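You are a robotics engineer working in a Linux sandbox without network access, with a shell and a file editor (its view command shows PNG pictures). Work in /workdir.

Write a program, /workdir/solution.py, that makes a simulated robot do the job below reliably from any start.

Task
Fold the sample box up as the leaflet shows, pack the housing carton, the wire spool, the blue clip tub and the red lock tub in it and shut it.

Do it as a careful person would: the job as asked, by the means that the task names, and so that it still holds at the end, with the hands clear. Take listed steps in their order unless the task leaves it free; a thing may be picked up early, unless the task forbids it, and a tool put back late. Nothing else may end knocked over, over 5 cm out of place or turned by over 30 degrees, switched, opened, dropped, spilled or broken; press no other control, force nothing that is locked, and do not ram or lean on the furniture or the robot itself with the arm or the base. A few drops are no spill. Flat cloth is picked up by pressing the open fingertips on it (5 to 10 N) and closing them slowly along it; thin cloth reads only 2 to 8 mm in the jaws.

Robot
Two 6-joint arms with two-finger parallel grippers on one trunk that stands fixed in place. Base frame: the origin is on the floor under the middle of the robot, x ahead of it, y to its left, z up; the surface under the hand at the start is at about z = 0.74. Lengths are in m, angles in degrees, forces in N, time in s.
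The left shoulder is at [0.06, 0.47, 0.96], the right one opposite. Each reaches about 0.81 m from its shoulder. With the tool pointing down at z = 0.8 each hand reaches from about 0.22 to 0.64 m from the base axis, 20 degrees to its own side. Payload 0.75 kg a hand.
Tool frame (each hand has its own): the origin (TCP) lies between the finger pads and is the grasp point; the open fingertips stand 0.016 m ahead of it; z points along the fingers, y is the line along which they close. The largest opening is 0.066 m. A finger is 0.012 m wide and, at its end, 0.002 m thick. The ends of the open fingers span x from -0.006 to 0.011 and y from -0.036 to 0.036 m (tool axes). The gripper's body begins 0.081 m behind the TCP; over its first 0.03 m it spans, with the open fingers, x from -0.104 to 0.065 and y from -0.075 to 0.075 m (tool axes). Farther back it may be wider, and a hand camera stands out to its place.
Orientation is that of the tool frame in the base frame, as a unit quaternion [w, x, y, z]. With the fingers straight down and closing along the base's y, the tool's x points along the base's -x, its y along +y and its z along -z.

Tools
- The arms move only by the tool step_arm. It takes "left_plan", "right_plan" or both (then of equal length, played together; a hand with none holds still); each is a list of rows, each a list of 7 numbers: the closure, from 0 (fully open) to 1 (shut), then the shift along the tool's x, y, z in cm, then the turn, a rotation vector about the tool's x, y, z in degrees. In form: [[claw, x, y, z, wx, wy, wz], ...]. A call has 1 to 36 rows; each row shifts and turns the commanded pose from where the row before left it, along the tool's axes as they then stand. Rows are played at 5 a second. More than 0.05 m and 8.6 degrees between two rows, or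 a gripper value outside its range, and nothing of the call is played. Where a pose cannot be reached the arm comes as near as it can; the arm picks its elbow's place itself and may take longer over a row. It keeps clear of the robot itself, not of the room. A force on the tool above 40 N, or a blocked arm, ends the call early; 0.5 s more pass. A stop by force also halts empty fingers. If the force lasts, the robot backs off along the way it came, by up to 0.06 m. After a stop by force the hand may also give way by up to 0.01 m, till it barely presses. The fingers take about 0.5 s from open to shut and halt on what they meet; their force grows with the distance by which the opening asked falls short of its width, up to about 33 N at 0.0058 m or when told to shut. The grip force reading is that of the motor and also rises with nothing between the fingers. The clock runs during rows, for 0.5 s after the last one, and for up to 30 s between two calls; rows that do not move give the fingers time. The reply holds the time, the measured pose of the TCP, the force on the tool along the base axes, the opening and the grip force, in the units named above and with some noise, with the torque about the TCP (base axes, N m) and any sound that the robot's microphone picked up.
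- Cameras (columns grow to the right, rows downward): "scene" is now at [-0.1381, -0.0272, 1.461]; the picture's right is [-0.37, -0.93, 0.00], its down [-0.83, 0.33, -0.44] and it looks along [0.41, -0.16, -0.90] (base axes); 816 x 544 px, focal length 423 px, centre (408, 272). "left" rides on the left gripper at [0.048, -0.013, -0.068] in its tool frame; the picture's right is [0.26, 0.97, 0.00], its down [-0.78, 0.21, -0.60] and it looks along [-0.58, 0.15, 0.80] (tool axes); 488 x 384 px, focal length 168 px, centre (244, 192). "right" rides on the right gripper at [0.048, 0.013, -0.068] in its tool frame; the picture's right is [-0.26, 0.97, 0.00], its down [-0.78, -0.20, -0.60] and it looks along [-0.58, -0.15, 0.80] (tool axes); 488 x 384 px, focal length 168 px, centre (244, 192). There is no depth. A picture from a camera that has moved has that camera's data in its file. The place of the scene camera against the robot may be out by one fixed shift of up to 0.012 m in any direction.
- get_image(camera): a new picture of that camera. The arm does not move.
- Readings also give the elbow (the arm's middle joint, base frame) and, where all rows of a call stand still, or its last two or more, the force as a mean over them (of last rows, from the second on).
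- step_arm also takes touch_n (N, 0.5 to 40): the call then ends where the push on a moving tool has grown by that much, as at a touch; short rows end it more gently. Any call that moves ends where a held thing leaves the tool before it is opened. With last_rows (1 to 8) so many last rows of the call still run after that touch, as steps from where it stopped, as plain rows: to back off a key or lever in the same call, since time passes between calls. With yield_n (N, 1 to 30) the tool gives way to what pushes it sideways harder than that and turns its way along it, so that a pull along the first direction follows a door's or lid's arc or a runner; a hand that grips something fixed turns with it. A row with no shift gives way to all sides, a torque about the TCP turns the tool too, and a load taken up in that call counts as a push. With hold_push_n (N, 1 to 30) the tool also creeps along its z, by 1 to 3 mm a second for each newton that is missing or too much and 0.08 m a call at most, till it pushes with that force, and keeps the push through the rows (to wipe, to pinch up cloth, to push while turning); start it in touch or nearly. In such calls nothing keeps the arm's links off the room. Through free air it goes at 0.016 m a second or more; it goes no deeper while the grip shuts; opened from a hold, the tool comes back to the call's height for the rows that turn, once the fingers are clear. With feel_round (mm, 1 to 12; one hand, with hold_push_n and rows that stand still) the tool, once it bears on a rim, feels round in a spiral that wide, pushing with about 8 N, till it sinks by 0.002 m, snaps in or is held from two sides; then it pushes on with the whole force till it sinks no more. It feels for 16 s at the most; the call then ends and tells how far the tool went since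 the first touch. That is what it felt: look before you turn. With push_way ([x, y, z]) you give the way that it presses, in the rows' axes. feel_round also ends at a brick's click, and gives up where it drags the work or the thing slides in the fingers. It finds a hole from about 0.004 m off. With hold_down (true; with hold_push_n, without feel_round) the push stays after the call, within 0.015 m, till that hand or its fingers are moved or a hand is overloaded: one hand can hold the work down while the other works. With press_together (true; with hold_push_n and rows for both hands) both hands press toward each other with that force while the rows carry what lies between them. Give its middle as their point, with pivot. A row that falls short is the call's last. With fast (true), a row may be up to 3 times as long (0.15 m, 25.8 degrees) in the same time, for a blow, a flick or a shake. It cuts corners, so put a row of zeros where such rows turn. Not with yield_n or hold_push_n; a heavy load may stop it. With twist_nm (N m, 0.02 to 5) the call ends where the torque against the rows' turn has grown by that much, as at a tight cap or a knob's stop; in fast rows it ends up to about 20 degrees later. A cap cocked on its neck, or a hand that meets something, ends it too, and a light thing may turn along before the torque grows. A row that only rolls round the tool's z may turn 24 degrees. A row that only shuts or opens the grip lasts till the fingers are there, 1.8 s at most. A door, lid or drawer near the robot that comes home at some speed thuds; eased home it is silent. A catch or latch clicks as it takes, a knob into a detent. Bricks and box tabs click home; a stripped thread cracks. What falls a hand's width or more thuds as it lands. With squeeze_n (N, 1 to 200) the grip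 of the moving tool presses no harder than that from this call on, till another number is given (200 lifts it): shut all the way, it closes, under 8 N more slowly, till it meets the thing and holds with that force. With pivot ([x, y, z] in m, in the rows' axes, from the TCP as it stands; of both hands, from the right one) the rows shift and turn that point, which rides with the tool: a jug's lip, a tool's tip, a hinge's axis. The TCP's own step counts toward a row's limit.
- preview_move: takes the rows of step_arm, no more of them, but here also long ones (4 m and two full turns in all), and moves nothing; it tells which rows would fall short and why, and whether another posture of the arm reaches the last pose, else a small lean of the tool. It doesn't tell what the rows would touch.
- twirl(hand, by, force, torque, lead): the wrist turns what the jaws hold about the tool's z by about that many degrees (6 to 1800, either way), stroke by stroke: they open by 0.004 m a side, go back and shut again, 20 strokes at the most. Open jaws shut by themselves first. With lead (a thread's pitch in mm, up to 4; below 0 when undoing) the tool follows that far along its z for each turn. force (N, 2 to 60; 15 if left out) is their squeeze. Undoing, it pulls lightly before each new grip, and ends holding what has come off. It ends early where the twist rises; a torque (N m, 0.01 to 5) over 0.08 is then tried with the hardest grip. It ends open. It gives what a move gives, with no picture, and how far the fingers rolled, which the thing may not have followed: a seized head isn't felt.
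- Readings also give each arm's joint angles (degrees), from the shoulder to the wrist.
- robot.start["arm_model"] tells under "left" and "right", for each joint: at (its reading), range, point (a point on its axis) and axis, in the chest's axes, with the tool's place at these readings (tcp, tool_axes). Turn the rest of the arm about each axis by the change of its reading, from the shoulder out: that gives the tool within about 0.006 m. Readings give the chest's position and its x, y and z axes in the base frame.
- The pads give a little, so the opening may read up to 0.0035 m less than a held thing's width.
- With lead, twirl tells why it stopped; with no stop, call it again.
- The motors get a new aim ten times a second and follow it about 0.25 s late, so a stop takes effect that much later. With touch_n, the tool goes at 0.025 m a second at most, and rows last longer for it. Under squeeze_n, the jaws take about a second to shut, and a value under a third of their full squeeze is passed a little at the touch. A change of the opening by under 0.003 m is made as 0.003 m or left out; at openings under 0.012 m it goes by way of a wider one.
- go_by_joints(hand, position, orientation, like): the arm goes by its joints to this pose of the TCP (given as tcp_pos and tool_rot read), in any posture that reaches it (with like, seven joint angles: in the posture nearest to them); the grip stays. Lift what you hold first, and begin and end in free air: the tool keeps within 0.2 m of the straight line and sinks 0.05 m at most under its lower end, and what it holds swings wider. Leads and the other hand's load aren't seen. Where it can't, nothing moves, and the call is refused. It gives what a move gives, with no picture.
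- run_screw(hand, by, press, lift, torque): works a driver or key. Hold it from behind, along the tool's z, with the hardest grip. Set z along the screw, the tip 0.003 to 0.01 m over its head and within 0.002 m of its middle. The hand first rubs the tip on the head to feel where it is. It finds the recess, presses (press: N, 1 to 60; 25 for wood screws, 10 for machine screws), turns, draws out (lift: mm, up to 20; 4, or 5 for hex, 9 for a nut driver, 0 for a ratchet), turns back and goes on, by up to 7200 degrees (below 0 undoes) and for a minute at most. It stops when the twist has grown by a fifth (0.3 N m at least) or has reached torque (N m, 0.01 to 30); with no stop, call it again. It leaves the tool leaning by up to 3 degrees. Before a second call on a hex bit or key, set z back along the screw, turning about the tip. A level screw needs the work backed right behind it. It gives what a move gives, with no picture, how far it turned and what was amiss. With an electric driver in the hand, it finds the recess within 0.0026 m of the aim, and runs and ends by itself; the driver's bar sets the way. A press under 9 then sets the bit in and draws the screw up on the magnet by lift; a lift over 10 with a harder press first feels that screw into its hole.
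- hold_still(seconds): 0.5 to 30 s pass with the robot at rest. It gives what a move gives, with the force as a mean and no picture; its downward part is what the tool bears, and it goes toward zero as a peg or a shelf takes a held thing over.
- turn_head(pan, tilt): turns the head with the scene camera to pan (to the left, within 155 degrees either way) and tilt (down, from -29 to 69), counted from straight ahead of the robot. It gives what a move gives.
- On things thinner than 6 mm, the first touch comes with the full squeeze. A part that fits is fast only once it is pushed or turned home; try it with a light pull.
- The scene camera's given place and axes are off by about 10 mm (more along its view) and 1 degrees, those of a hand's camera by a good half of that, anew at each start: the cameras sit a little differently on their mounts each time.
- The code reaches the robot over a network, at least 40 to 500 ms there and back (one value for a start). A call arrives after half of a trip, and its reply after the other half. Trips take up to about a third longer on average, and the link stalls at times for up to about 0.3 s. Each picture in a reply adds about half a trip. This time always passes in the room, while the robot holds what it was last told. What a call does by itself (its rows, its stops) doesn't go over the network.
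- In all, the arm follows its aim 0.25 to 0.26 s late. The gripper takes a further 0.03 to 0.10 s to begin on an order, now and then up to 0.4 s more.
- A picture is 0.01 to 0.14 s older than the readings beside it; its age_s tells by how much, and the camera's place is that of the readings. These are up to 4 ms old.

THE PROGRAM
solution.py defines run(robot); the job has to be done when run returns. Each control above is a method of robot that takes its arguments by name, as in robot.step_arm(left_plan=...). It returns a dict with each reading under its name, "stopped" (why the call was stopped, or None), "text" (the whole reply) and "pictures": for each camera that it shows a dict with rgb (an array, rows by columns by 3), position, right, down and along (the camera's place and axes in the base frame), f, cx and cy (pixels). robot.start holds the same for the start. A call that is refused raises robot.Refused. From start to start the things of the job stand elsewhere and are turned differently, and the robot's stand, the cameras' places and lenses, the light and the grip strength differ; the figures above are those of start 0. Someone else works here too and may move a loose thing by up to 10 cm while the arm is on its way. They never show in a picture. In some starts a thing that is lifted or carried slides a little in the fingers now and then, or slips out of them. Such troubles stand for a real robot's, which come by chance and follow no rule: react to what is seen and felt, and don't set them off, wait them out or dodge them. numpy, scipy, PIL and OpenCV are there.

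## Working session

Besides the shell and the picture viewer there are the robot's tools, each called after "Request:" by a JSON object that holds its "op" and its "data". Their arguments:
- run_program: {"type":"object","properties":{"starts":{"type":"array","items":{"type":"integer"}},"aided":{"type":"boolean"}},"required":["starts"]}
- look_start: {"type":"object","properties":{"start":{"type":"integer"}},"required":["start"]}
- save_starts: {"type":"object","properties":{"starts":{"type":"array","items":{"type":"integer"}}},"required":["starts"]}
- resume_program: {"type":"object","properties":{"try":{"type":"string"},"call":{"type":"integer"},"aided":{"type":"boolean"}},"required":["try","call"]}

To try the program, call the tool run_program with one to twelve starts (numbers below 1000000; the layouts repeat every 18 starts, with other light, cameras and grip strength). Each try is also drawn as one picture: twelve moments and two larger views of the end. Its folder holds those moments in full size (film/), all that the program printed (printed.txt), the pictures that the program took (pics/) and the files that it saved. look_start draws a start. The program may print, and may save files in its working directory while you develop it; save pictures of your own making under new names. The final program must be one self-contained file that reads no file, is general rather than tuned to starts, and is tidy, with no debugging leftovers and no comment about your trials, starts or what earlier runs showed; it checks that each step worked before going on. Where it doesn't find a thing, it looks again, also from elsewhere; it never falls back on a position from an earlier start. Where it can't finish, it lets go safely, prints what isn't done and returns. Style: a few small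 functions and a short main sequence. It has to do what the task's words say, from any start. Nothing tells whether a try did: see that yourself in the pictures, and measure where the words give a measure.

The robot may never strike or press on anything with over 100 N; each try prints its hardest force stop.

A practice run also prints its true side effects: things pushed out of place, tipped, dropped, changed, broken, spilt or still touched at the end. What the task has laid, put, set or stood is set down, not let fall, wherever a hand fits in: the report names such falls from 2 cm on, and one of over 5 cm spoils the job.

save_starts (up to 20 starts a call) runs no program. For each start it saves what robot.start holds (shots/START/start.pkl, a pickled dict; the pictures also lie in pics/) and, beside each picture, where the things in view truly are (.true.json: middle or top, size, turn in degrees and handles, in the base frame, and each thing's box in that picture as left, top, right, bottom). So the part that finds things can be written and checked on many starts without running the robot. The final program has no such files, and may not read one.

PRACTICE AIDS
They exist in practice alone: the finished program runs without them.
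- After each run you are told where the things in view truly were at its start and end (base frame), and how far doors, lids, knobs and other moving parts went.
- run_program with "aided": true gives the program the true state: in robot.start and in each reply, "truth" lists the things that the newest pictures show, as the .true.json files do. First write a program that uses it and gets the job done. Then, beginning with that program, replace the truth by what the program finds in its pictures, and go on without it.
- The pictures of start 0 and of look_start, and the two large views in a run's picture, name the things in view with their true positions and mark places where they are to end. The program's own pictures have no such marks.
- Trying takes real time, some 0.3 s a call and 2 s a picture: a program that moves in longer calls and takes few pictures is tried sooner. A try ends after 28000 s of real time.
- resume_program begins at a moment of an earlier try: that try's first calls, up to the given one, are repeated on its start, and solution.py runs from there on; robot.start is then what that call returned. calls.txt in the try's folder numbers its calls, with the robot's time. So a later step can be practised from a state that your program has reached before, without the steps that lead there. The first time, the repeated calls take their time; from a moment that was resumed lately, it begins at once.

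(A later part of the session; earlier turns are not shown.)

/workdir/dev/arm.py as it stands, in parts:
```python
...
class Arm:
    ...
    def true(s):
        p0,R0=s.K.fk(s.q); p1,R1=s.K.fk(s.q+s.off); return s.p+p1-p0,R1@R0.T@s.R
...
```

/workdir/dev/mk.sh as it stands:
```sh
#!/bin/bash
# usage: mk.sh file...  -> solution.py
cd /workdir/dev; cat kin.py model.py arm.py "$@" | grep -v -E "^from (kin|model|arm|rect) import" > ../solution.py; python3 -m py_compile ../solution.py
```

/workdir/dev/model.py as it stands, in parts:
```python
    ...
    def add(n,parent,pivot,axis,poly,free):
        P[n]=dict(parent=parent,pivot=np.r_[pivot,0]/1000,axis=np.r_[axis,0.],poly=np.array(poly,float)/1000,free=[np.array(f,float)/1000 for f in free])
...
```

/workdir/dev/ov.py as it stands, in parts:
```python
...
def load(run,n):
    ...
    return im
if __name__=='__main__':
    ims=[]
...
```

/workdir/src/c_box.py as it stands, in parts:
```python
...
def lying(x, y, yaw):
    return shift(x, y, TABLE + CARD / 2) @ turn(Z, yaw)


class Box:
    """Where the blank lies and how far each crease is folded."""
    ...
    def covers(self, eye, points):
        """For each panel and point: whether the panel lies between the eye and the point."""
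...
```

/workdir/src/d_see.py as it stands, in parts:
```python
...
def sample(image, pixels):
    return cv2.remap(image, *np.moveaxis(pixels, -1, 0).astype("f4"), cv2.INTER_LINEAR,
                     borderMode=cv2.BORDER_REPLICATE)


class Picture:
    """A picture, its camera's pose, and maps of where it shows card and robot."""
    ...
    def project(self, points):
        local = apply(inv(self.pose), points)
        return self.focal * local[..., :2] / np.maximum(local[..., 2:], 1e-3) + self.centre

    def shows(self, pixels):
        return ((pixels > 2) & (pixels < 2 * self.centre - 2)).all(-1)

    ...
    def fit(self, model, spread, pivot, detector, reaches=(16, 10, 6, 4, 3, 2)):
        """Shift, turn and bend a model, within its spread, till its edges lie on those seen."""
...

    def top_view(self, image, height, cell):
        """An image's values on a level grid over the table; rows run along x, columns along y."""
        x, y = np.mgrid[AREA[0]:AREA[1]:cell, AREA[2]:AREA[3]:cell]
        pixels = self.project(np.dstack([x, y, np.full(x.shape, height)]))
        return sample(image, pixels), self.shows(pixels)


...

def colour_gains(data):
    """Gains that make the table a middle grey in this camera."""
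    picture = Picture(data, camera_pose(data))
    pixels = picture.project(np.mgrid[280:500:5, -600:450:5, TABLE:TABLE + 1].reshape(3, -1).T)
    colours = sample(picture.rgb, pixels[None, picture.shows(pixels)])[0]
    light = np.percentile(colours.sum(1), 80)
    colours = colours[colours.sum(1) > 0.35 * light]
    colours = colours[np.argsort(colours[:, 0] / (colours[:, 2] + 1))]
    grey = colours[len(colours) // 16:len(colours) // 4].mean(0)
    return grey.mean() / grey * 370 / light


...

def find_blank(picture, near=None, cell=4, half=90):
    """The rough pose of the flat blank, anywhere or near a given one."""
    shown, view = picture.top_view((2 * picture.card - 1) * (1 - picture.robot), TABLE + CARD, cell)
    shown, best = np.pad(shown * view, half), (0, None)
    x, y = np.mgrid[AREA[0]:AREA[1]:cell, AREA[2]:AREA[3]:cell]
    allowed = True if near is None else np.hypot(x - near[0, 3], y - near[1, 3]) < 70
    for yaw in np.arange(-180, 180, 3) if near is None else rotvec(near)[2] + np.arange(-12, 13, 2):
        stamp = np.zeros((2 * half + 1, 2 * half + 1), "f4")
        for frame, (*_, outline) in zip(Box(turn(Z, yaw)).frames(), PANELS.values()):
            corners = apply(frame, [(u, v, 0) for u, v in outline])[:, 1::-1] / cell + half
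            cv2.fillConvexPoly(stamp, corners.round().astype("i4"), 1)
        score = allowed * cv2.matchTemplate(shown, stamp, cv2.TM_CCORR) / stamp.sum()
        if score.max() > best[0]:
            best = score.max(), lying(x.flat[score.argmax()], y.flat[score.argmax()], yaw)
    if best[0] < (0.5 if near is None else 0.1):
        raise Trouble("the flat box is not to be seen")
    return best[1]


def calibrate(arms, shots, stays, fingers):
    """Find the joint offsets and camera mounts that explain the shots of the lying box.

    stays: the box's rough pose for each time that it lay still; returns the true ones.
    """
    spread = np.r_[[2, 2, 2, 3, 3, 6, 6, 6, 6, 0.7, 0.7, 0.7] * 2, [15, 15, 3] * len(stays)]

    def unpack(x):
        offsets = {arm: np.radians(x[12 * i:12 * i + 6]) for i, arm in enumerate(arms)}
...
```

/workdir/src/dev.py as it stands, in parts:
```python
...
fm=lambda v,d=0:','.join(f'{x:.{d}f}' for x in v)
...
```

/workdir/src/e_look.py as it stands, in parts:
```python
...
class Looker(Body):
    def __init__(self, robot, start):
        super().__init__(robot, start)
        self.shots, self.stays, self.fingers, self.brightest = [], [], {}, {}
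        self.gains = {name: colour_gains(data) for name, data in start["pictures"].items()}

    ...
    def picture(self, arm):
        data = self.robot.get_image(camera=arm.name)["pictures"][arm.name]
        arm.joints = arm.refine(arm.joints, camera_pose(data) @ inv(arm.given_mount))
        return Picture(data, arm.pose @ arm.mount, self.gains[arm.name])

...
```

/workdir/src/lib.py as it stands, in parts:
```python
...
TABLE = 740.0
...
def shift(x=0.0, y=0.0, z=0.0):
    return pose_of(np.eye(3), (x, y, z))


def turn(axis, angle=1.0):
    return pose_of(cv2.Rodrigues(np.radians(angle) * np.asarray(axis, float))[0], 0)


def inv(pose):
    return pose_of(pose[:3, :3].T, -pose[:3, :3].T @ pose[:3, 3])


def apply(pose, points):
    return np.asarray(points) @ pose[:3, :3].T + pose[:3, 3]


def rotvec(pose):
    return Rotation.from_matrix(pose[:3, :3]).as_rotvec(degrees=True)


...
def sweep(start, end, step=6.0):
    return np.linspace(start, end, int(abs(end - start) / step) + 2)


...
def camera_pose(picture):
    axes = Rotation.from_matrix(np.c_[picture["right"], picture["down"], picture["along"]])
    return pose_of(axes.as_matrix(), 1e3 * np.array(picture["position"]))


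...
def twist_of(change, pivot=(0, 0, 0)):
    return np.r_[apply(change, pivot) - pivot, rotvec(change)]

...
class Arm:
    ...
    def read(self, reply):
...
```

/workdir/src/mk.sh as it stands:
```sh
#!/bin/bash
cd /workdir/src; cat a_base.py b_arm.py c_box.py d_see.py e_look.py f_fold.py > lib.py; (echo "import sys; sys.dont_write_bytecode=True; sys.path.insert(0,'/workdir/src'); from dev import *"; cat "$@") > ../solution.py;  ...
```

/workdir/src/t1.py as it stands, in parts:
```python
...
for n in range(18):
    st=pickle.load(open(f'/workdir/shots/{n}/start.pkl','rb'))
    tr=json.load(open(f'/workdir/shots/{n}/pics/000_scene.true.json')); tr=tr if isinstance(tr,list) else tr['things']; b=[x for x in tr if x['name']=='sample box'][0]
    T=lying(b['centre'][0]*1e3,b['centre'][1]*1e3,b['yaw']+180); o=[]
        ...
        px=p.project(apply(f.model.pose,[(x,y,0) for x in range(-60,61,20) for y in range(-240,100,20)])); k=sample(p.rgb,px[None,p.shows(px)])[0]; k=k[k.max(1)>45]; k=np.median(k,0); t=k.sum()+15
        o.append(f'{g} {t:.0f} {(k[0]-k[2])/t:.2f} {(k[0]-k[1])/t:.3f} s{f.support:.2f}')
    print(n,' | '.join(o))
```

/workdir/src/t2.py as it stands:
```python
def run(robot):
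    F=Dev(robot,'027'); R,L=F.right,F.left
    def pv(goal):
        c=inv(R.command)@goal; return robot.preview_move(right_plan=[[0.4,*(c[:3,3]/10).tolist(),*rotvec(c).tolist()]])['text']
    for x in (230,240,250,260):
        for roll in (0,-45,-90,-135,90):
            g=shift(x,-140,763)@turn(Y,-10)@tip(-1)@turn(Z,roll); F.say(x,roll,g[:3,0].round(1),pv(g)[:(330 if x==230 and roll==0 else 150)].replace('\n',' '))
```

View /workdir/v/a.png

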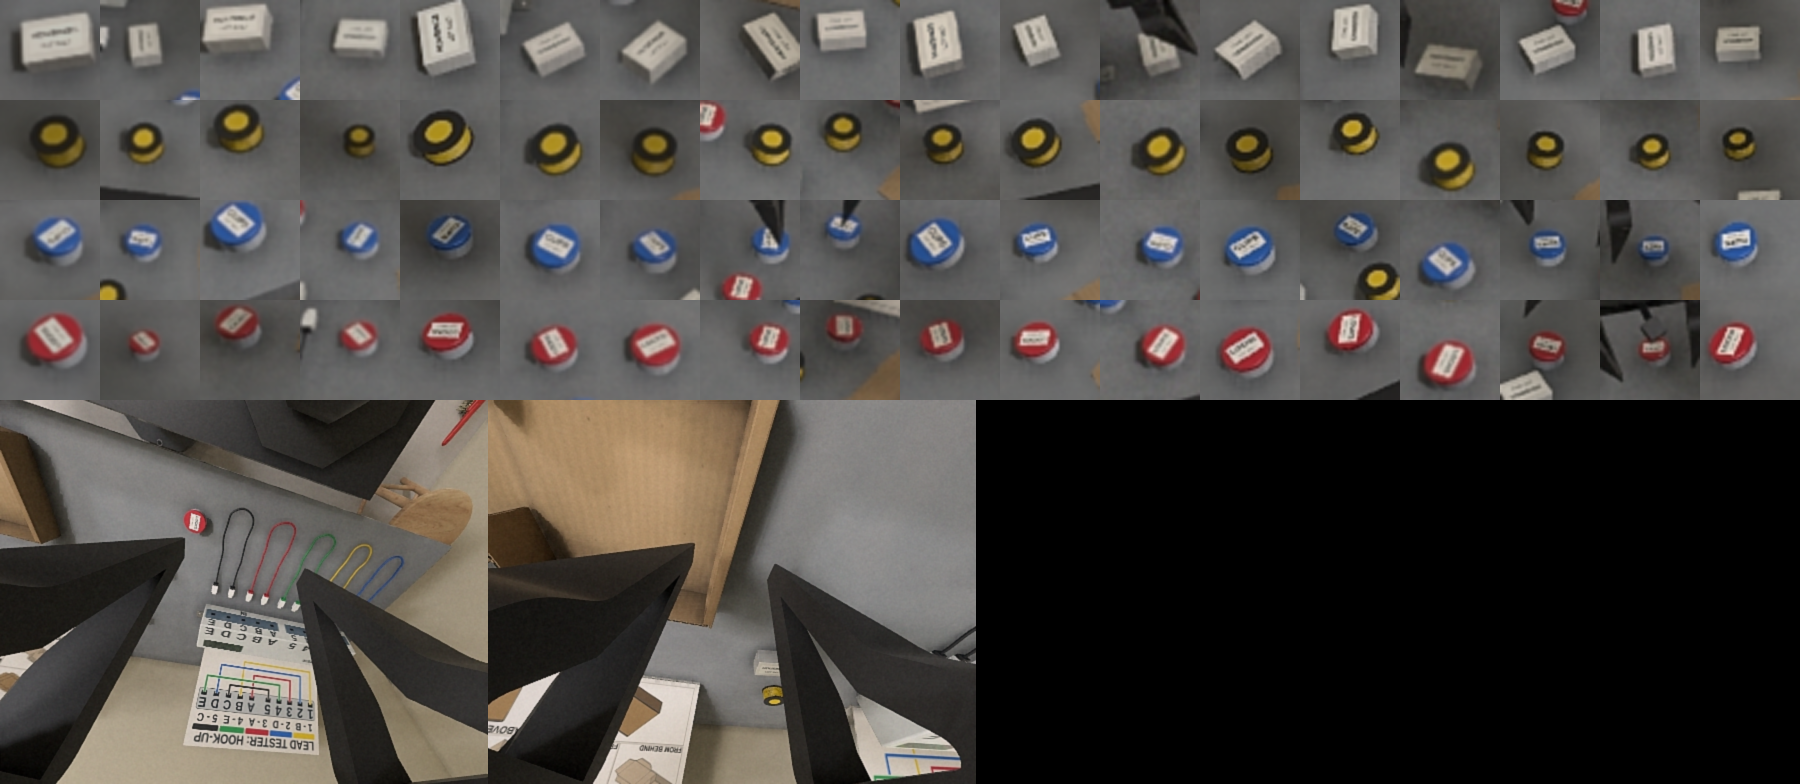

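```bash
cd /workdir/src; mkdir -p old; cp *.py old/; mv e[0-9]*.py p1.py t1.py t2.py old/ ; python3 - <<'E'
import re
s=open('d_see.py').read()
a=s.index('    def top_view(self'); b=s.index('def colour_gains')
s=s[:a]+'''    def top_view(self, image, points):
        """An image's values at a grid of points, and whether each point is in the picture."""
        pixels = self.project(points)
        return sample(image, pixels), self.shows(pixels)


def grid(middle, half, cell):
    """Points on a level patch; rows run along x, columns along y."""
    rows, columns = (np.broadcast_to(half, 2) // cell).astype(int)
    x, y = cell * np.mgrid[-rows:rows + 1, -columns:columns + 1]
    return np.dstack([x, y, 0 * x]) + np.asarray(middle, float)


def matches(image, stamp):
    return cv2.filter2D(image.astype("f4"), -1, stamp.astype("f4"), borderType=cv2.BORDER_CONSTANT)


'''+s[b:]
s=s.replace('''    pixels = picture.project(np.mgrid[280:500:5, -600:450:5, TABLE:TABLE + 1].reshape(3, -1).T)
    colours = sample(picture.rgb, pixels[None, picture.shows(pixels)])[0]
''','''    colours, view = picture.top_view(picture.rgb, grid((390, -75, TABLE), (110, 525), 5))
    colours = colours[view]
''')
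a=s.index('def find_blank'); b=s.index('def calibrate')
s=s[:a]+s[b:]
open('d_see.py','w').write(s)
open('d2_find.py','w').write('''

# ---------------------------------------------------------------- finding things

BENCH = shift(450, 0, TABLE)
HEIGHT = 22.0
# Each part: half its length and width, the radius of its corners, its rim's and its core's colour.
PARTS = {
    "housing carton": ((27, 19), 0, "pale", "pale"),
    "wire spool": ((22, 22), 22, "dark", "yellow"),
    "blue clip tub": ((22, 22), 22, "blue", "pale"),
    "red lock tub": ((22, 22), 22, "red", "pale"),
}


def shadow(box, points, eye):
    """Which points of a grid the box hides from an eye."""
    return box.covers(eye, points.reshape(-1, 3) - Z).any(0).reshape(points.shape[:2])


def find_box(picture, box, radius, turned, cell=5):
    """The box's rough pose within a distance and an angle of where it is thought to be."""
    middle = np.r_[box.pose[:2, 3], TABLE]
    points, patch = grid(middle, radius + 380, cell), grid(middle, 380, cell)
    shown, view = picture.top_view((2 * picture.card - 1) * (1 - picture.robot), points)
    allowed, best = np.linalg.norm(points - middle, axis=2) < radius, (0, None)
    for yaw in sweep(-turned, turned, 3):
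        stamp = shadow(Box(box.pose @ turn(Z, yaw), box.angles), patch, picture.pose[:3, 3])
        score = allowed * matches(shown * view, stamp / stamp.sum())
        if score.max() > best[0]:
            place = points.reshape(-1, 3)[score.argmax()]
            best = score.max(), lying(*place[:2], rotvec(box.pose)[2] + yaw)
    return Box(best[1], box.angles) if best[0] > 0.1 else box


def colours(rgb, view, cell):
    """Where a top view has each of the parts' colours."""
    red, green, blue = rgb.transpose(2, 0, 1)
    total, white = rgb.sum(2) + 15, rgb.min(2).clip(0, 255).astype("u1")
    usual = np.median(white[view & (rgb.max(2) > 62)])
    ground = cv2.medianBlur(np.where(view & (rgb.max(2) > 62), white, usual).astype("u1"),
                            int(110 / cell) | 1)
    unlettered = cv2.morphologyEx(white, cv2.MORPH_CLOSE, np.ones((int(8 / cell) | 1,) * 2))
    return {"pale": unlettered > 1.2 * ground, "dark": rgb.max(2) < 0.65 * ground,
            "yellow": np.minimum(red, green) - blue > 0.2 * total,
            "blue": blue - red > 0.15 * total, "red": red - np.maximum(green, blue) > 0.17 * total}


def outside(name, yaw, points):
    """How far points lie outside the outline of a part at the origin."""
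    half, corner = PARTS[name][:2]
    beyond = np.abs(apply(turn(Z, -yaw), points)[..., :2]) - half + corner
    return np.linalg.norm(beyond.clip(0), axis=-1) + beyond.max(-1).clip(max=0) - corner


def match_part(picture, name, near, half, cell, yaws):
    """The best place for a part's rim, core and surroundings in a top view, and its score."""
    rim_colour, core_colour = PARTS[name][2:]
    top = near[:3, 3] + HEIGHT * Z
    points, patch = grid(top, np.add(half, 50), cell), grid((0, 0, 0), 60, cell)
    rgb, view = picture.top_view(picture.rgb, points)
    if not (view & (rgb.max(2) > 62)).any():
        return 0.0, near
    has, ray, best = colours(rgb, view, cell), picture.pose[:3, 3] - top, (0.0, near)
    core = outside(name, 0, patch) < -12
    cored = np.minimum(2 * matches(has[core_colour] & view, core / core.sum()), 1)
    for yaw in yaws:
        swept = [outside(name, yaw, patch - t * ray / ray[2]) for t in np.linspace(0, HEIGHT, 5)]
        rim, band = np.abs(swept[0] + 3) < 3, np.abs(np.min(swept, 0) - 4) < 4
        score = cored * matches(has[rim_colour] & view, rim / rim.sum() - band / band.sum())
        if score.max() > best[0]:
            place = points.reshape(-1, 3)[score.argmax()] - HEIGHT * Z
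            best = score.max(), shift(*place) @ turn(Z, yaw)
    return best


def find_part(picture, name, near, half):
    """A part's pose, if it is seen on the level of a given pose and within `half` of it."""
    square = PARTS[name][1] == 0
    _, rough = match_part(picture, name, near, half, 3, range(0, 180, 15) if square else [0])
    yaws = rotvec(rough)[2] + np.arange(-12, 13, 3) if square else [0]
    score, pose = match_part(picture, name, rough, 10, 1, yaws)
    return pose if score > 0.45 else None
''')
E
sed -i 's/d_see.py e_look.py/d_see.py d2_find.py e_look.py/' mk.sh; bash mk.sh /dev/null
cat > ../dev/t_p.py <<'E'
from ov import *
import time,lib
t=time.time()
def raw(P,k,near,half):
    square = PARTS[k][1] == 0
    s0, rough = match_part(P, k, near, half, 3, range(0, 180, 15) if square else [0])
    yaws = rotvec(rough)[2] + np.arange(-12, 13, 3) if square else [0]
    return s0,*match_part(P, k, rough, 10, 1, yaws)
def line(P,T,half,near=None):
    o=[]
    for k in PARTS:
        c=np.array(T[k]['centre'])*1e3; s0,s,p=raw(P,k,BENCH if near is None else shift(c[0]+20,c[1]-20,TABLE),half)
        o.append(f"{s0:.2f} {s:.2f} {fm(p[:2,3]-c[:2])}"+(f" y{(rotvec(p)[2]-T[k]['yaw']+90)%180-90:.0f}" if 'carton' in k else ''))
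    return '| '.join(x.ljust(24) for x in o)
if __name__=='__main__':
  for n in range(18):
    S=pickle.load(open(f'/workdir/shots/{n}/start.pkl','rb')); d=S['pictures']['scene']; P=Picture(d,camera_pose(d),colour_gains(d))
    T=json.load(open(f'/workdir/shots/{n}/pics/000_scene.true.json')); T={t['name']:t for t in (T if isinstance(T,list) else T['things'])}
    t=time.time(); B=find_box(P,Box(lying(400,-150,0)),350,180); t1=time.time()-t
    b=T['sample box']; tr=lying(b['centre'][0]*1e3,b['centre'][1]*1e3,b['yaw']+180)
    f=P.fit(B,np.r_[np.repeat([15,1.2],3),[.2]*14],P.pose[:3,3],P.card_edge)
    P.pose=tr@inv(f.model.pose)@P.pose
    print(n,fm(twist_of(inv(tr)@B.pose)[[0,1,5]]).ljust(10),f's{f.support:.2f}',line(P,T,(270,550)),f'{t1:.1f} {time.time()-t-t1:.1f}')
E
cd ../dev; python3 t_p.py
```

```text
0 -1,-9,0    s0.97 0.90 0.99 0,-2 y-1      | 0.80 0.88 -3,-1         | 0.76 0.78 -4,0          | 0.77 0.83 -3,-2          4.9 0.3
1 9,7,-1     s0.96 0.91 0.95 3,-2 y0       | 0.74 0.78 2,0           | 0.63 0.67 0,-2          | 0.60 0.62 -3,-4          5.2 0.3
2 28,21,1    s0.97 0.97 0.98 1,-3 y0       | 0.70 0.80 0,0           | 0.81 0.80 0,-2          | 0.76 0.76 -3,-2          4.8 0.3
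3 9,-19,0    s0.96 0.99 0.98 -1,-4 y2      | 0.57 0.62 -3,0          | 0.70 0.74 -5,-1         | 0.69 0.70 -4,-3          4.9 0.3
4 16,-3,-1   s0.95 0.89 0.98 -1,-2 y0      | 0.83 0.91 -3,-1         | 0.67 0.77 -5,-1         | 0.89 0.92 -4,-1          4.9 0.3
5 3,-7,2     s0.97 0.92 0.97 2,-5 y-0      | 0.84 0.83 4,0           | 0.79 0.86 2,0           | 0.74 0.79 1,-1           5.0 0.3
6 0,0,1      s0.97 0.93 0.97 -3,-2 y-1     | 0.75 0.82 -4,0          | 0.76 0.77 -7,-3         | 0.77 0.86 -3,-2          5.0 0.3
7 13,-25,-1  s0.92 0.94 0.97 2,-1 y-1      | 0.77 0.78 2,0           | 0.75 0.76 -3,-2         | 0.73 0.80 0,-1           4.9 0.3
8 11,19,-1   s0.96 0.90 0.98 1,-2 y-1      | 0.72 0.78 0,-1          | 0.56 0.57 -2,-3         | 0.76 0.76 -3,-1          5.0 0.3
9 3,7,1      s0.94 0.97 1.00 2,-2 y-2      | 0.80 0.84 -2,-1         | 0.86 0.84 1,-2          | 0.75 0.81 0,-3           5.3 0.3
10 18,13,-2   s0.96 0.88 0.75 159,-741 y52  | 0.94 0.92 0,-1          | 0.86 0.82 0,-1          | 0.84 0.88 0,-1           5.3 0.4
11 13,-12,3   s0.94 0.63 0.64 -4,-9 y-1     | 0.73 0.78 8,1           | 0.71 0.81 2,-1          | 0.82 0.83 4,3            5.5 0.4
12 -6,1,0     s0.97 0.83 0.77 -9,-5 y-87    | 0.82 0.88 0,-2          | 0.95 0.93 1,-2          | 0.97 0.94 1,-1           5.1 0.3
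13 20,-16,-1  s0.95 0.86 0.96 -1,-4 y1      | 0.76 0.83 -2,-1         | 0.77 0.80 -4,-3         | 0.94 0.93 -1,-3          4.8 0.3
14 -21,-8,1   s0.96 0.85 0.94 -1,-2 y-1     | 0.76 0.78 1,1           | 0.77 0.78 -1,-2         | 0.77 0.85 1,0            4.9 0.3
15 -6,8,1     s0.96 0.93 0.97 -1,-2 y1      | 0.74 0.83 -4,0          | 0.78 0.82 -4,-3         | 0.81 0.82 -4,-2          5.0 0.3
16 1,3,0      s0.97 1.00 1.00 1,-4 y-1      | 0.70 0.72 -1,0          | 0.51 0.58 -4,-3         | 0.56 0.57 -6,-4          4.8 0.3
17 12,6,0     s0.97 0.97 0.96 0,-3 y-3      | 0.77 0.86 -2,-4         | 0.86 0.92 0,-2          | 0.90 0.92 2,-2           4.8 0.3
```

```bash
cd /workdir/src; python3 - <<'E'
s=open('d2_find.py').read()
a=s.index('def find_part')
s=s[:a]+'''def find_part(picture, name, near, half):
    """A part's pose, if it is seen on the level of a given pose and within `half` of it."""
    score, pose = 0.0, near
    for span, cell, step in [(half, 3, 15), (16, 1.5, 3)]:
        yaws = [0] if PARTS[name][1] else range(0, 180, step)
        score, pose = match_part(picture, name, pose, span, cell, yaws)
    return pose if score > 0.45 else None


def bare_table(picture, covered):
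    """Where on PLAN the table is free, given the places that the job's own things cover."""
    rgb, view = picture.top_view(picture.rgb, PLAN)
    light = np.log(rgb.sum(2) + 15)
    grey = np.ptp(rgb, axis=2) < 0.16 * rgb.max(2)
    even = cv2.morphologyEx(light, cv2.MORPH_GRADIENT, np.ones((3, 3))) < 0.16
    plain = (view & grey & even & (light > np.log(150)) | covered).astype("u1")
    labels = cv2.connectedComponents(cv2.morphologyEx(plain, cv2.MORPH_OPEN, np.ones((3, 3))))[1]
    return (labels == np.bincount(labels[covered]).argmax()) & (labels > 0)


def clearance(taken):
    """How far each place on PLAN lies from the nearest one taken."""
    return CELL * cv2.distanceTransform((~taken).astype("u1"), cv2.DIST_L2, 5)


def distance(points, place):
    return np.linalg.norm(np.asarray(points)[..., :2] - place[:2], axis=-1)
'''
s=s.replace('''HEIGHT = 22.0''','''CELL = 5
PLAN = grid(BENCH[:3, 3], (300, 550), CELL)
HEIGHT = 22.0''').replace('cell=5):','cell=6):').replace('sweep(-turned, turned, 3)','sweep(-turned, turned, 4)')
open('d2_find.py','w').write(s)
E
bash mk.sh /dev/null
cat > ../dev/t_b.py <<'E'
from ov import *
ims=[];out={}
for n in range(18):
    S=pickle.load(open(f'/workdir/shots/{n}/start.pkl','rb')); d=S['pictures']['scene']; P=Picture(d,camera_pose(d),colour_gains(d))
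    T=json.load(open(f'/workdir/shots/{n}/pics/000_scene.true.json')); T={t['name']:t for t in (T if isinstance(T,list) else T['things'])}
    b=T['sample box']; tr=lying(b['centre'][0]*1e3,b['centre'][1]*1e3,b['yaw']+180)
    B=find_box(P,Box(tr),60,8); f=P.fit(B,np.r_[np.repeat([15,1.2],3),[.2]*14],P.pose[:3,3],P.card_edge)
    P.pose=tr@inv(f.model.pose)@P.pose
    parts={k:find_part(P,k,BENCH,(240,480)) for k in PARTS}
    print(n,[None if p is None else fm(p[:2,3]-np.array(T[k]['centre'][:2])*1e3) for k,p in parts.items()],round((rotvec(parts['housing carton'])[2]-T['housing carton']['yaw']+90)%180-90),end=' ')
    cov=clearance(shadow(Box(tr),PLAN,P.pose[:3,3]))<12
    own=cov.copy()
    for p in parts.values(): own|=distance(PLAN,p[:3,3])<52
    bare=bare_table(P,own); out[n]=(bare,own,tr,parts)
    seen=bare&~own; e=PLAN[:,0,0][bare.argmax(0)]; sel=np.abs(PLAN[0,:,1]+75)<300; print('edge',np.percentile(e[sel],[25,50,75]))
    im=(255*(np.clip(P.top_view(P.rgb,PLAN)[0],0,255)/255)**.8).astype('u1')[...,::-1].copy(); im[bare]=im[bare]*.7+[0,70,0]
    im=cv2.resize(im[::-1,::-1],None,fx=2,fy=2); cv2.putText(im,str(n),(4,20),0,.7,(0,255,255),2); ims.append(im)
ims+=[ims[0]*0]*2; pickle.dump(out,open('bare.pkl','wb'))
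cv2.imwrite('/workdir/v/a.png',np.vstack([np.hstack(ims[i:i+4]) for i in range(0,20,4)]))
E
cd ../dev; python3 t_b.py
```

```text
0 ['-1,-2', '-3,-0', '-4,1', '-4,-2'] -1 edge [150. 215. 230.]
1 ['4,-4', '4,0', '0,-2', '-3,-4'] 0 edge [150.  150.  232.5]
2 ['1,-3', '1,0', '0,-2', '-2,-2'] 0 edge [310. 310. 310.]
3 ['-1,-3', '-2,1', '-4,-1', '-4,-2'] -1 edge [150. 150. 230.]
4 ['-1,-2', '-4,-2', '-4,-0', '-4,-0'] 0 edge [150. 150. 230.]
5 ['2,-4', '4,0', '2,0', '0,-2'] 0 edge [230. 230. 230.]
6 ['-3,-3', '-4,-0', '-6,-2', '-4,-2'] -1 edge [150. 150. 235.]
7 ['2,-1', '1,-1', '-3,-1', '0,-2'] -1 edge [235. 235. 235.]
8 ['0,-2', '0,-2', '-1,-2', '-3,-1'] -1 edge [150. 150. 260.]
9 ['1,-3', '-2,-1', '-2,-3', '-1,-2'] -2 edge [230. 230. 230.]
10 ['5,1', '0,-2', '0,-2', '0,-2'] 1 edge [150.  150.  162.5]
11 ['172,-528', '7,0', '1,-0', '3,2'] -58 edge [150. 235. 235.]
12 ['1,-3', '0,-3', '2,-2', '0,-1'] 0 edge [225. 230. 230.]
13 ['-2,-2', '-2,-0', '-4,-2', '-1,-2'] 1 edge [150. 235. 235.]
14 ['-2,-2', '2,2', '0,-3', '2,0'] -1 edge [150. 230. 235.]
15 ['-1,-2', '-3,0', '-4,-1', '-4,-2'] 1 edge [150. 150. 260.]
16 ['2,-4', '-2,0', '-4,-3', '-6,-4'] -1 edge [260. 260. 265.]
17 ['0,-3', '-2,-4', '1,-2', '2,-3'] -6 edge [225. 225. 225.]
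```

View /workdir/v/a.png

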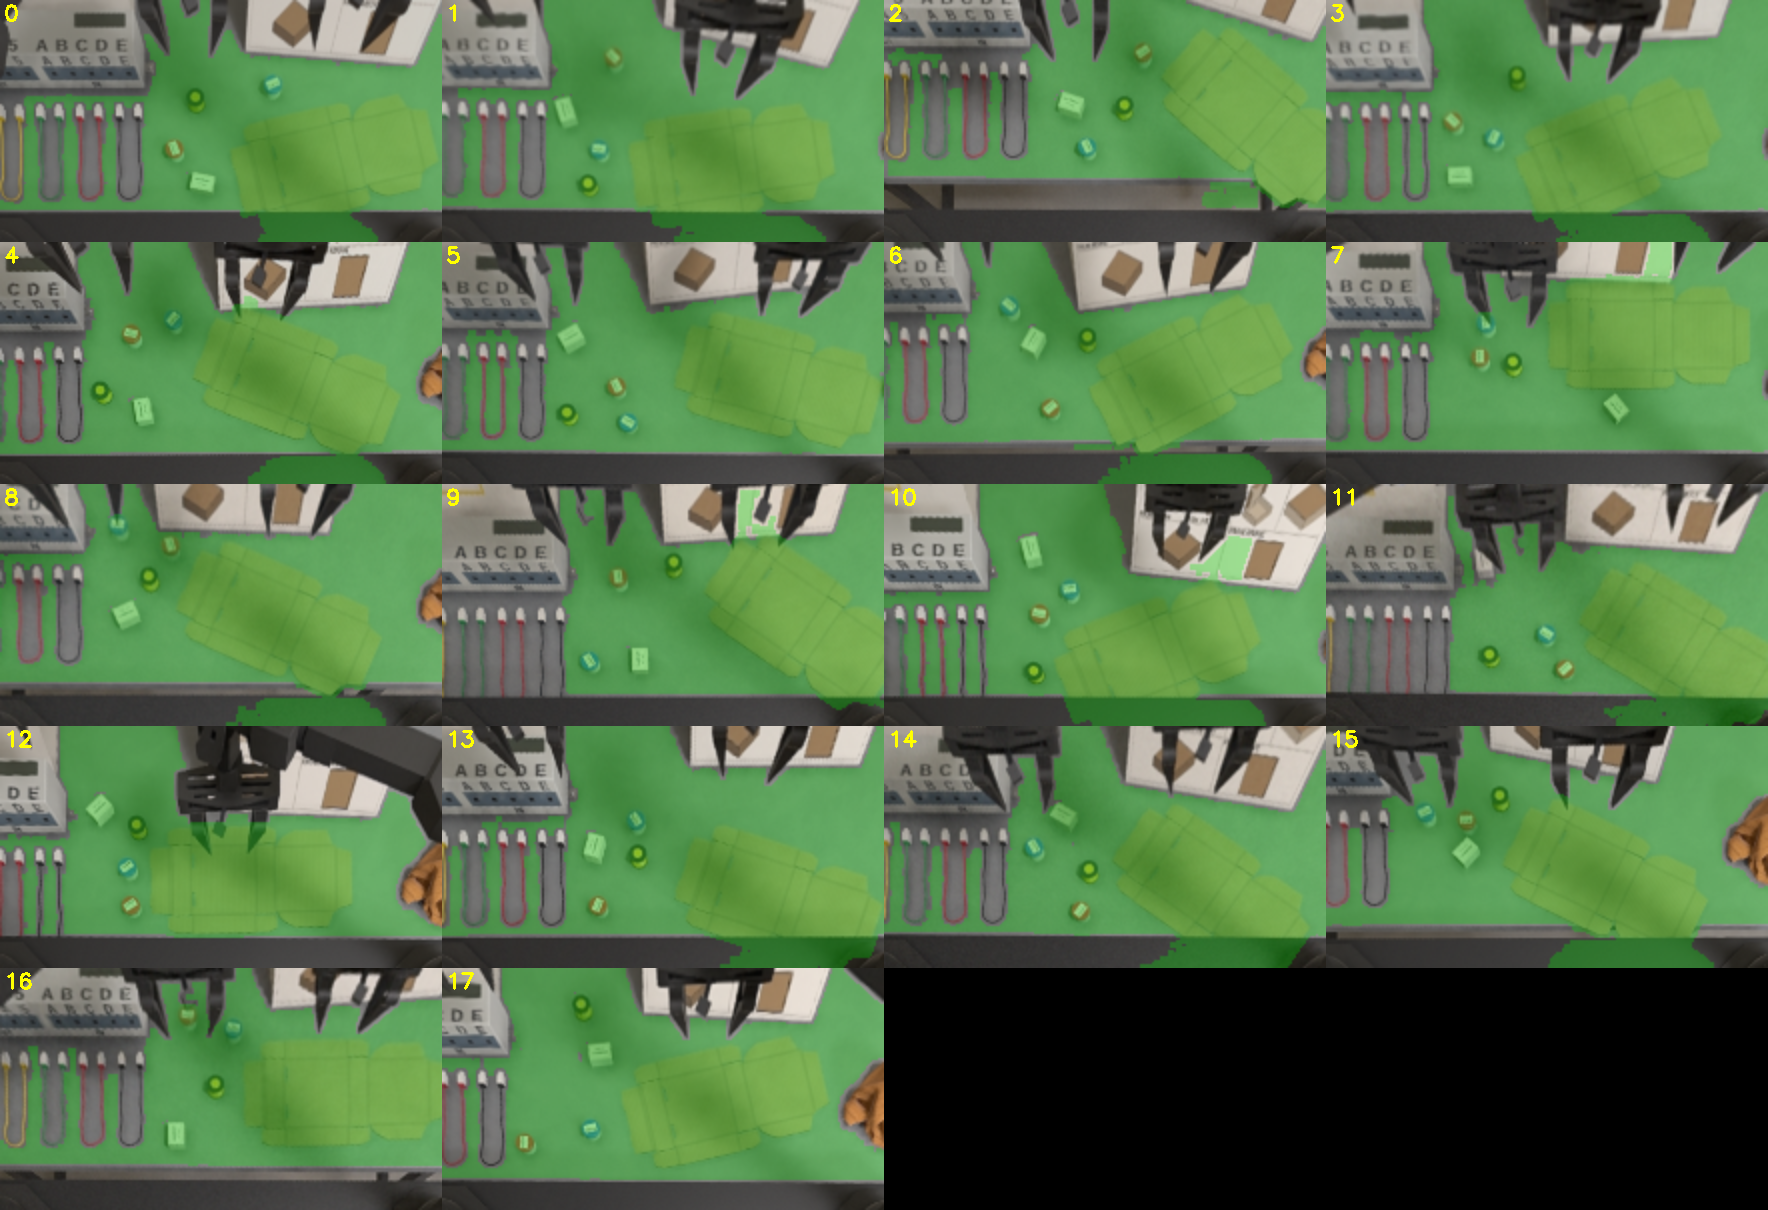

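```bash
cd /workdir; for r in 034 035 036 037 038 039 041; do echo "== $r"; tail -n +2 runs/${r}*/solution.py | head -22; done; echo; cat runs/035*/out.txt | tail -15; cat runs/036*/out.txt | tail -12; cat runs/043*/out.txt | tail -22
```

```text
== 034
def run(robot):
    F=Dev(robot,'033'); R,L=F.right,F.left
    def B(x,z,lean,gap,fz,fy=0): return Step(F.under_front(x-81.5,z,lean,gap),gap,-fz*Z+fy*F.box.pose[:3,1],pace=5)
    F.move(L,B(47,35.5,25,40,5))
    F.move(L,B(51,27,12,33,8))
    F.move(L,B(57,17,0,26,8)); F.picture(L)
    F.move(L,B(66,15,0,17,2),Step(gap=0,push=0,rows=1),Step(rows=4)); F.picture(L)
    F.move(L, Step(push=-4 * F.box.pose[:3, 1], rows=3), Step(rows=3))
    F.release(L, 30); F.see(L, front=(60, 90), top=(90,), inner=(90,))
== 035
def run(robot):
    F=Dev(robot,'033'); R,L=F.right,F.left
    def B(x,z,lean,gap,fz,fy=0): return Step(F.under_front(x-81.5,z,lean,gap),gap,-fz*Z+fy*F.box.pose[:3,1],pace=5)
    F.stroke(L,B(47,35.5,25,40,5))
    F.stroke(L,B(51,27,12,33,8))
    F.stroke(L,B(57,17,0,26,8)); F.picture(L)
    F.move(L,B(66,15,0,17,2),Step(gap=0,push=0,rows=1),Step(rows=4)); F.picture(L)
    F.move(L, Step(push=-4 * F.box.pose[:3, 1], rows=3), Step(rows=3))
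    F.release(L, 30); F.see(L, front=(60, 90), top=(90,), inner=(90,))
== 036
def run(robot):
    F=Dev(robot,'033'); R,L=F.right,F.left
    def B(x,z,lean,gap,fz,fy=0): return Step(F.under_front(x-81.5,z,lean,gap),gap,-fz*Z+fy*F.box.pose[:3,1],pace=5)
    F.stroke(L,B(45,35.5,25,42,5))
    F.stroke(L,B(49,25,12,36,7))
    F.stroke(L,B(55,12,0,30,8))
    F.move(L,B(66,11,0,17,2),Step(gap=0,push=0,rows=1),Step(rows=4)); F.picture(L)
    F.move(L,Step(F.under_front(-6.8,13,0,0),rows=5),Step(rows=3))
    F.release(L, 30); F.see(L, front=(60, 90), top=(90,), inner=(90,))
== 037
def run(robot):
    F=Dev(robot,'036'); R,L=F.right,F.left; F.box=F.box.bent(front=90,top=90,inner=90,**{'far side':90,'near side':90})
    F.unpin(R); F.park(R)
    top=F.box.pose@shift(0,77,48.5)@tip(1)
    F.move(L,Step(shift(z=25)@top,0),Step(top,pace=8))
    for f in (6,12,18):
        F.move(L,Step(push=f,rows=2),Step(rows=2)); F.say(F.reply['text'][-200:] if f==18 else '')
    F.move(L,Step(push=0),Step(shift(z=50)@top,60)); F.picture(L); F.park(L); F.overview()
== 038
def run(robot):
    F=Dev(robot,'037'); R,L=F.right,F.left
    F.hold_front(); F.raise_back(); F.fold_wing('near wing'); F.fold_wing('far wing'); F.fold_flap(); F.release(L,30); F.park(L); F.park(R); F.overview()
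== 039
def run(robot):
    F=Cheat(robot,'037'); R,L=F.right,F.left
    F.hold_front(); F.raise_back(); F.fold_wing('near wing'); F.fold_wing('far wing'); F.fold_flap(); F.release(L,30); F.park(L); F.park(R); F.overview()
== 041
def run(robot):
    F=Cheat(robot,'039'); R,L=F.right,F.left
    F.see(R); F.move(L,Step(push=0)); F.carry(L,lying(372,-32,7)); F.move(L,Step(shift(z=-2)@L.aim,push=12,rows=2)); F.see(R)
    F.fold_wing('near wing'); F.fold_wing('far wing'); F.fold_flap(); F.release(L,30); F.park(R)

160 resumed at 402.0 402.0
161 run l 4,61,31 e 0,1,3 g40/1 F18 fs=91 ns=92 ffe=96 fbe=83 nfe=97 nbe=84 front=87 top=94 inner=15 @=327,-33,-2
162 run l 3,63,21 e 0,0,0 g32/1 F12 ns=90 top=97 inner=39 stopped in row 3 (left hand): the held thing left the tool; the comman
163 run l 3,63,25 e -0,1,1 g32/2 F6 inner=34 @=327,-32,-2
164 run l 3,65,26 e 0,0,0 g25/4 F11 front=89 inner=44 @=329,-34,-2 stopped in row 2 (left hand): the held thing left the tool; the comman
165 run l 3,65,26 e 2,-1,9 g25/4 F17 
167 run l 3,70,26 e 2,-4,10 g16/29 F13 top=95 inner=64 @=329,-37,-2
169 run l 2,71,26 e -2,-9,11 r -2,-0,1 g16/28 F10 inner=66 @=327,-43,-1
170 release l 3,68,86 e 2,-1,10 g60/0 F7 fs=82 ns=80 front=50 top=56 inner=35 @=329,-33,-2
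171 fit l s0.43 1.0,-5.4,-0.3 0.0,0.0,-0.0 ffe=81/96 nfe=80/97 nbe=80/84 front=60/50 top=91/56 inner=92/35
160 resumed at 402.0 402.0
161 run l 4,60,29 e 1,1,2 g42/1 F17 fs=91 ns=92 ffe=96 fbe=83 nfe=97 nbe=84 front=88 top=94 inner=15 @=327,-33,-2
162 run l 2,64,19 e -1,2,-3 g36/1 F13 ns=90 top=97 inner=40
163 run l 0,66,7 e -3,1,-5 g31/1 F15 inner=58
164 run l -1,73,8 e -2,3,-3 g8/25 F8 fs=88 ns=88 front=90 top=72 inner=109 @=328,-34,-3
166 run l -2,73,9 e -3,3,-5 g8/25 F12 
167 release l 2,72,71 e 1,1,-2 g60/0 F8 top=75 inner=104
168 fit l s0.26 -5.2,-4.6,-0.2 0.0,0.1,-0.1 fs=80/88 ns=79/88 ffe=81/96 fbe=81/83 nfe=80/97 nbe=80/84 front=93/90 top=90/75 inner=90/104
220 resumed at 546.6 546.6
223 shut l 1,75,48 e 0,2,-0 r 1,-2,-2 g0/24 F20 fs=89 ns=89 ffe=96 fbe=84 nfe=90 nbe=85 front=89 top=90 inner=90 back=12 flap=72 fw=86 nw=86 @=373,-28,7(2, 2)
225 shut r -1,-274,2 e -2,1,-0 g0/26 F12 
226 shut r 2,-57,143 e 2,-2,1 g0/26 F15 back=90 lid=15 @=373,-28,7(4, 4)
227 shut r 2,-49,93 e 2,2,5 g0/25 F11 fbe=90 nbe=90 lid=42 @=373,-27,7(2, 1)
228 shut l -1,105,74 e -2,-0,0 g0/24 F14 @=373,-27,7
229 shut r 2,-37,73 e 2,1,3 g0/26 F12 lid=64 @=373,-26,7
231 shut l 0,58,80 e 1,1,-0 g0/24 F14 flap=105 @=374,-26,7
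233 shut r 1,-35,64 e 2,0,3 g0/26 F10 lid=74 flap=98
233 shut l 1,65,55 e 2,2,-1 g0/24 F4 
235 shut r 1,-34,53 e -0,-2,-2 g0/25 F8 back=87 lid=88 flap=90 fw=88 nw=88 @=372,-28,7
236 shut l 2,112,62 e 0,0,-1 g0/24 F13 
238 shut r 1,-33,46 e -1,-3,-4 r -2,-1,2 g0/26 F15 lid=95 flap=85 @=372,-30,7
240 shut r 2,-29,142 e -1,0,2 g0/26 F6 @=371,-30,7
```

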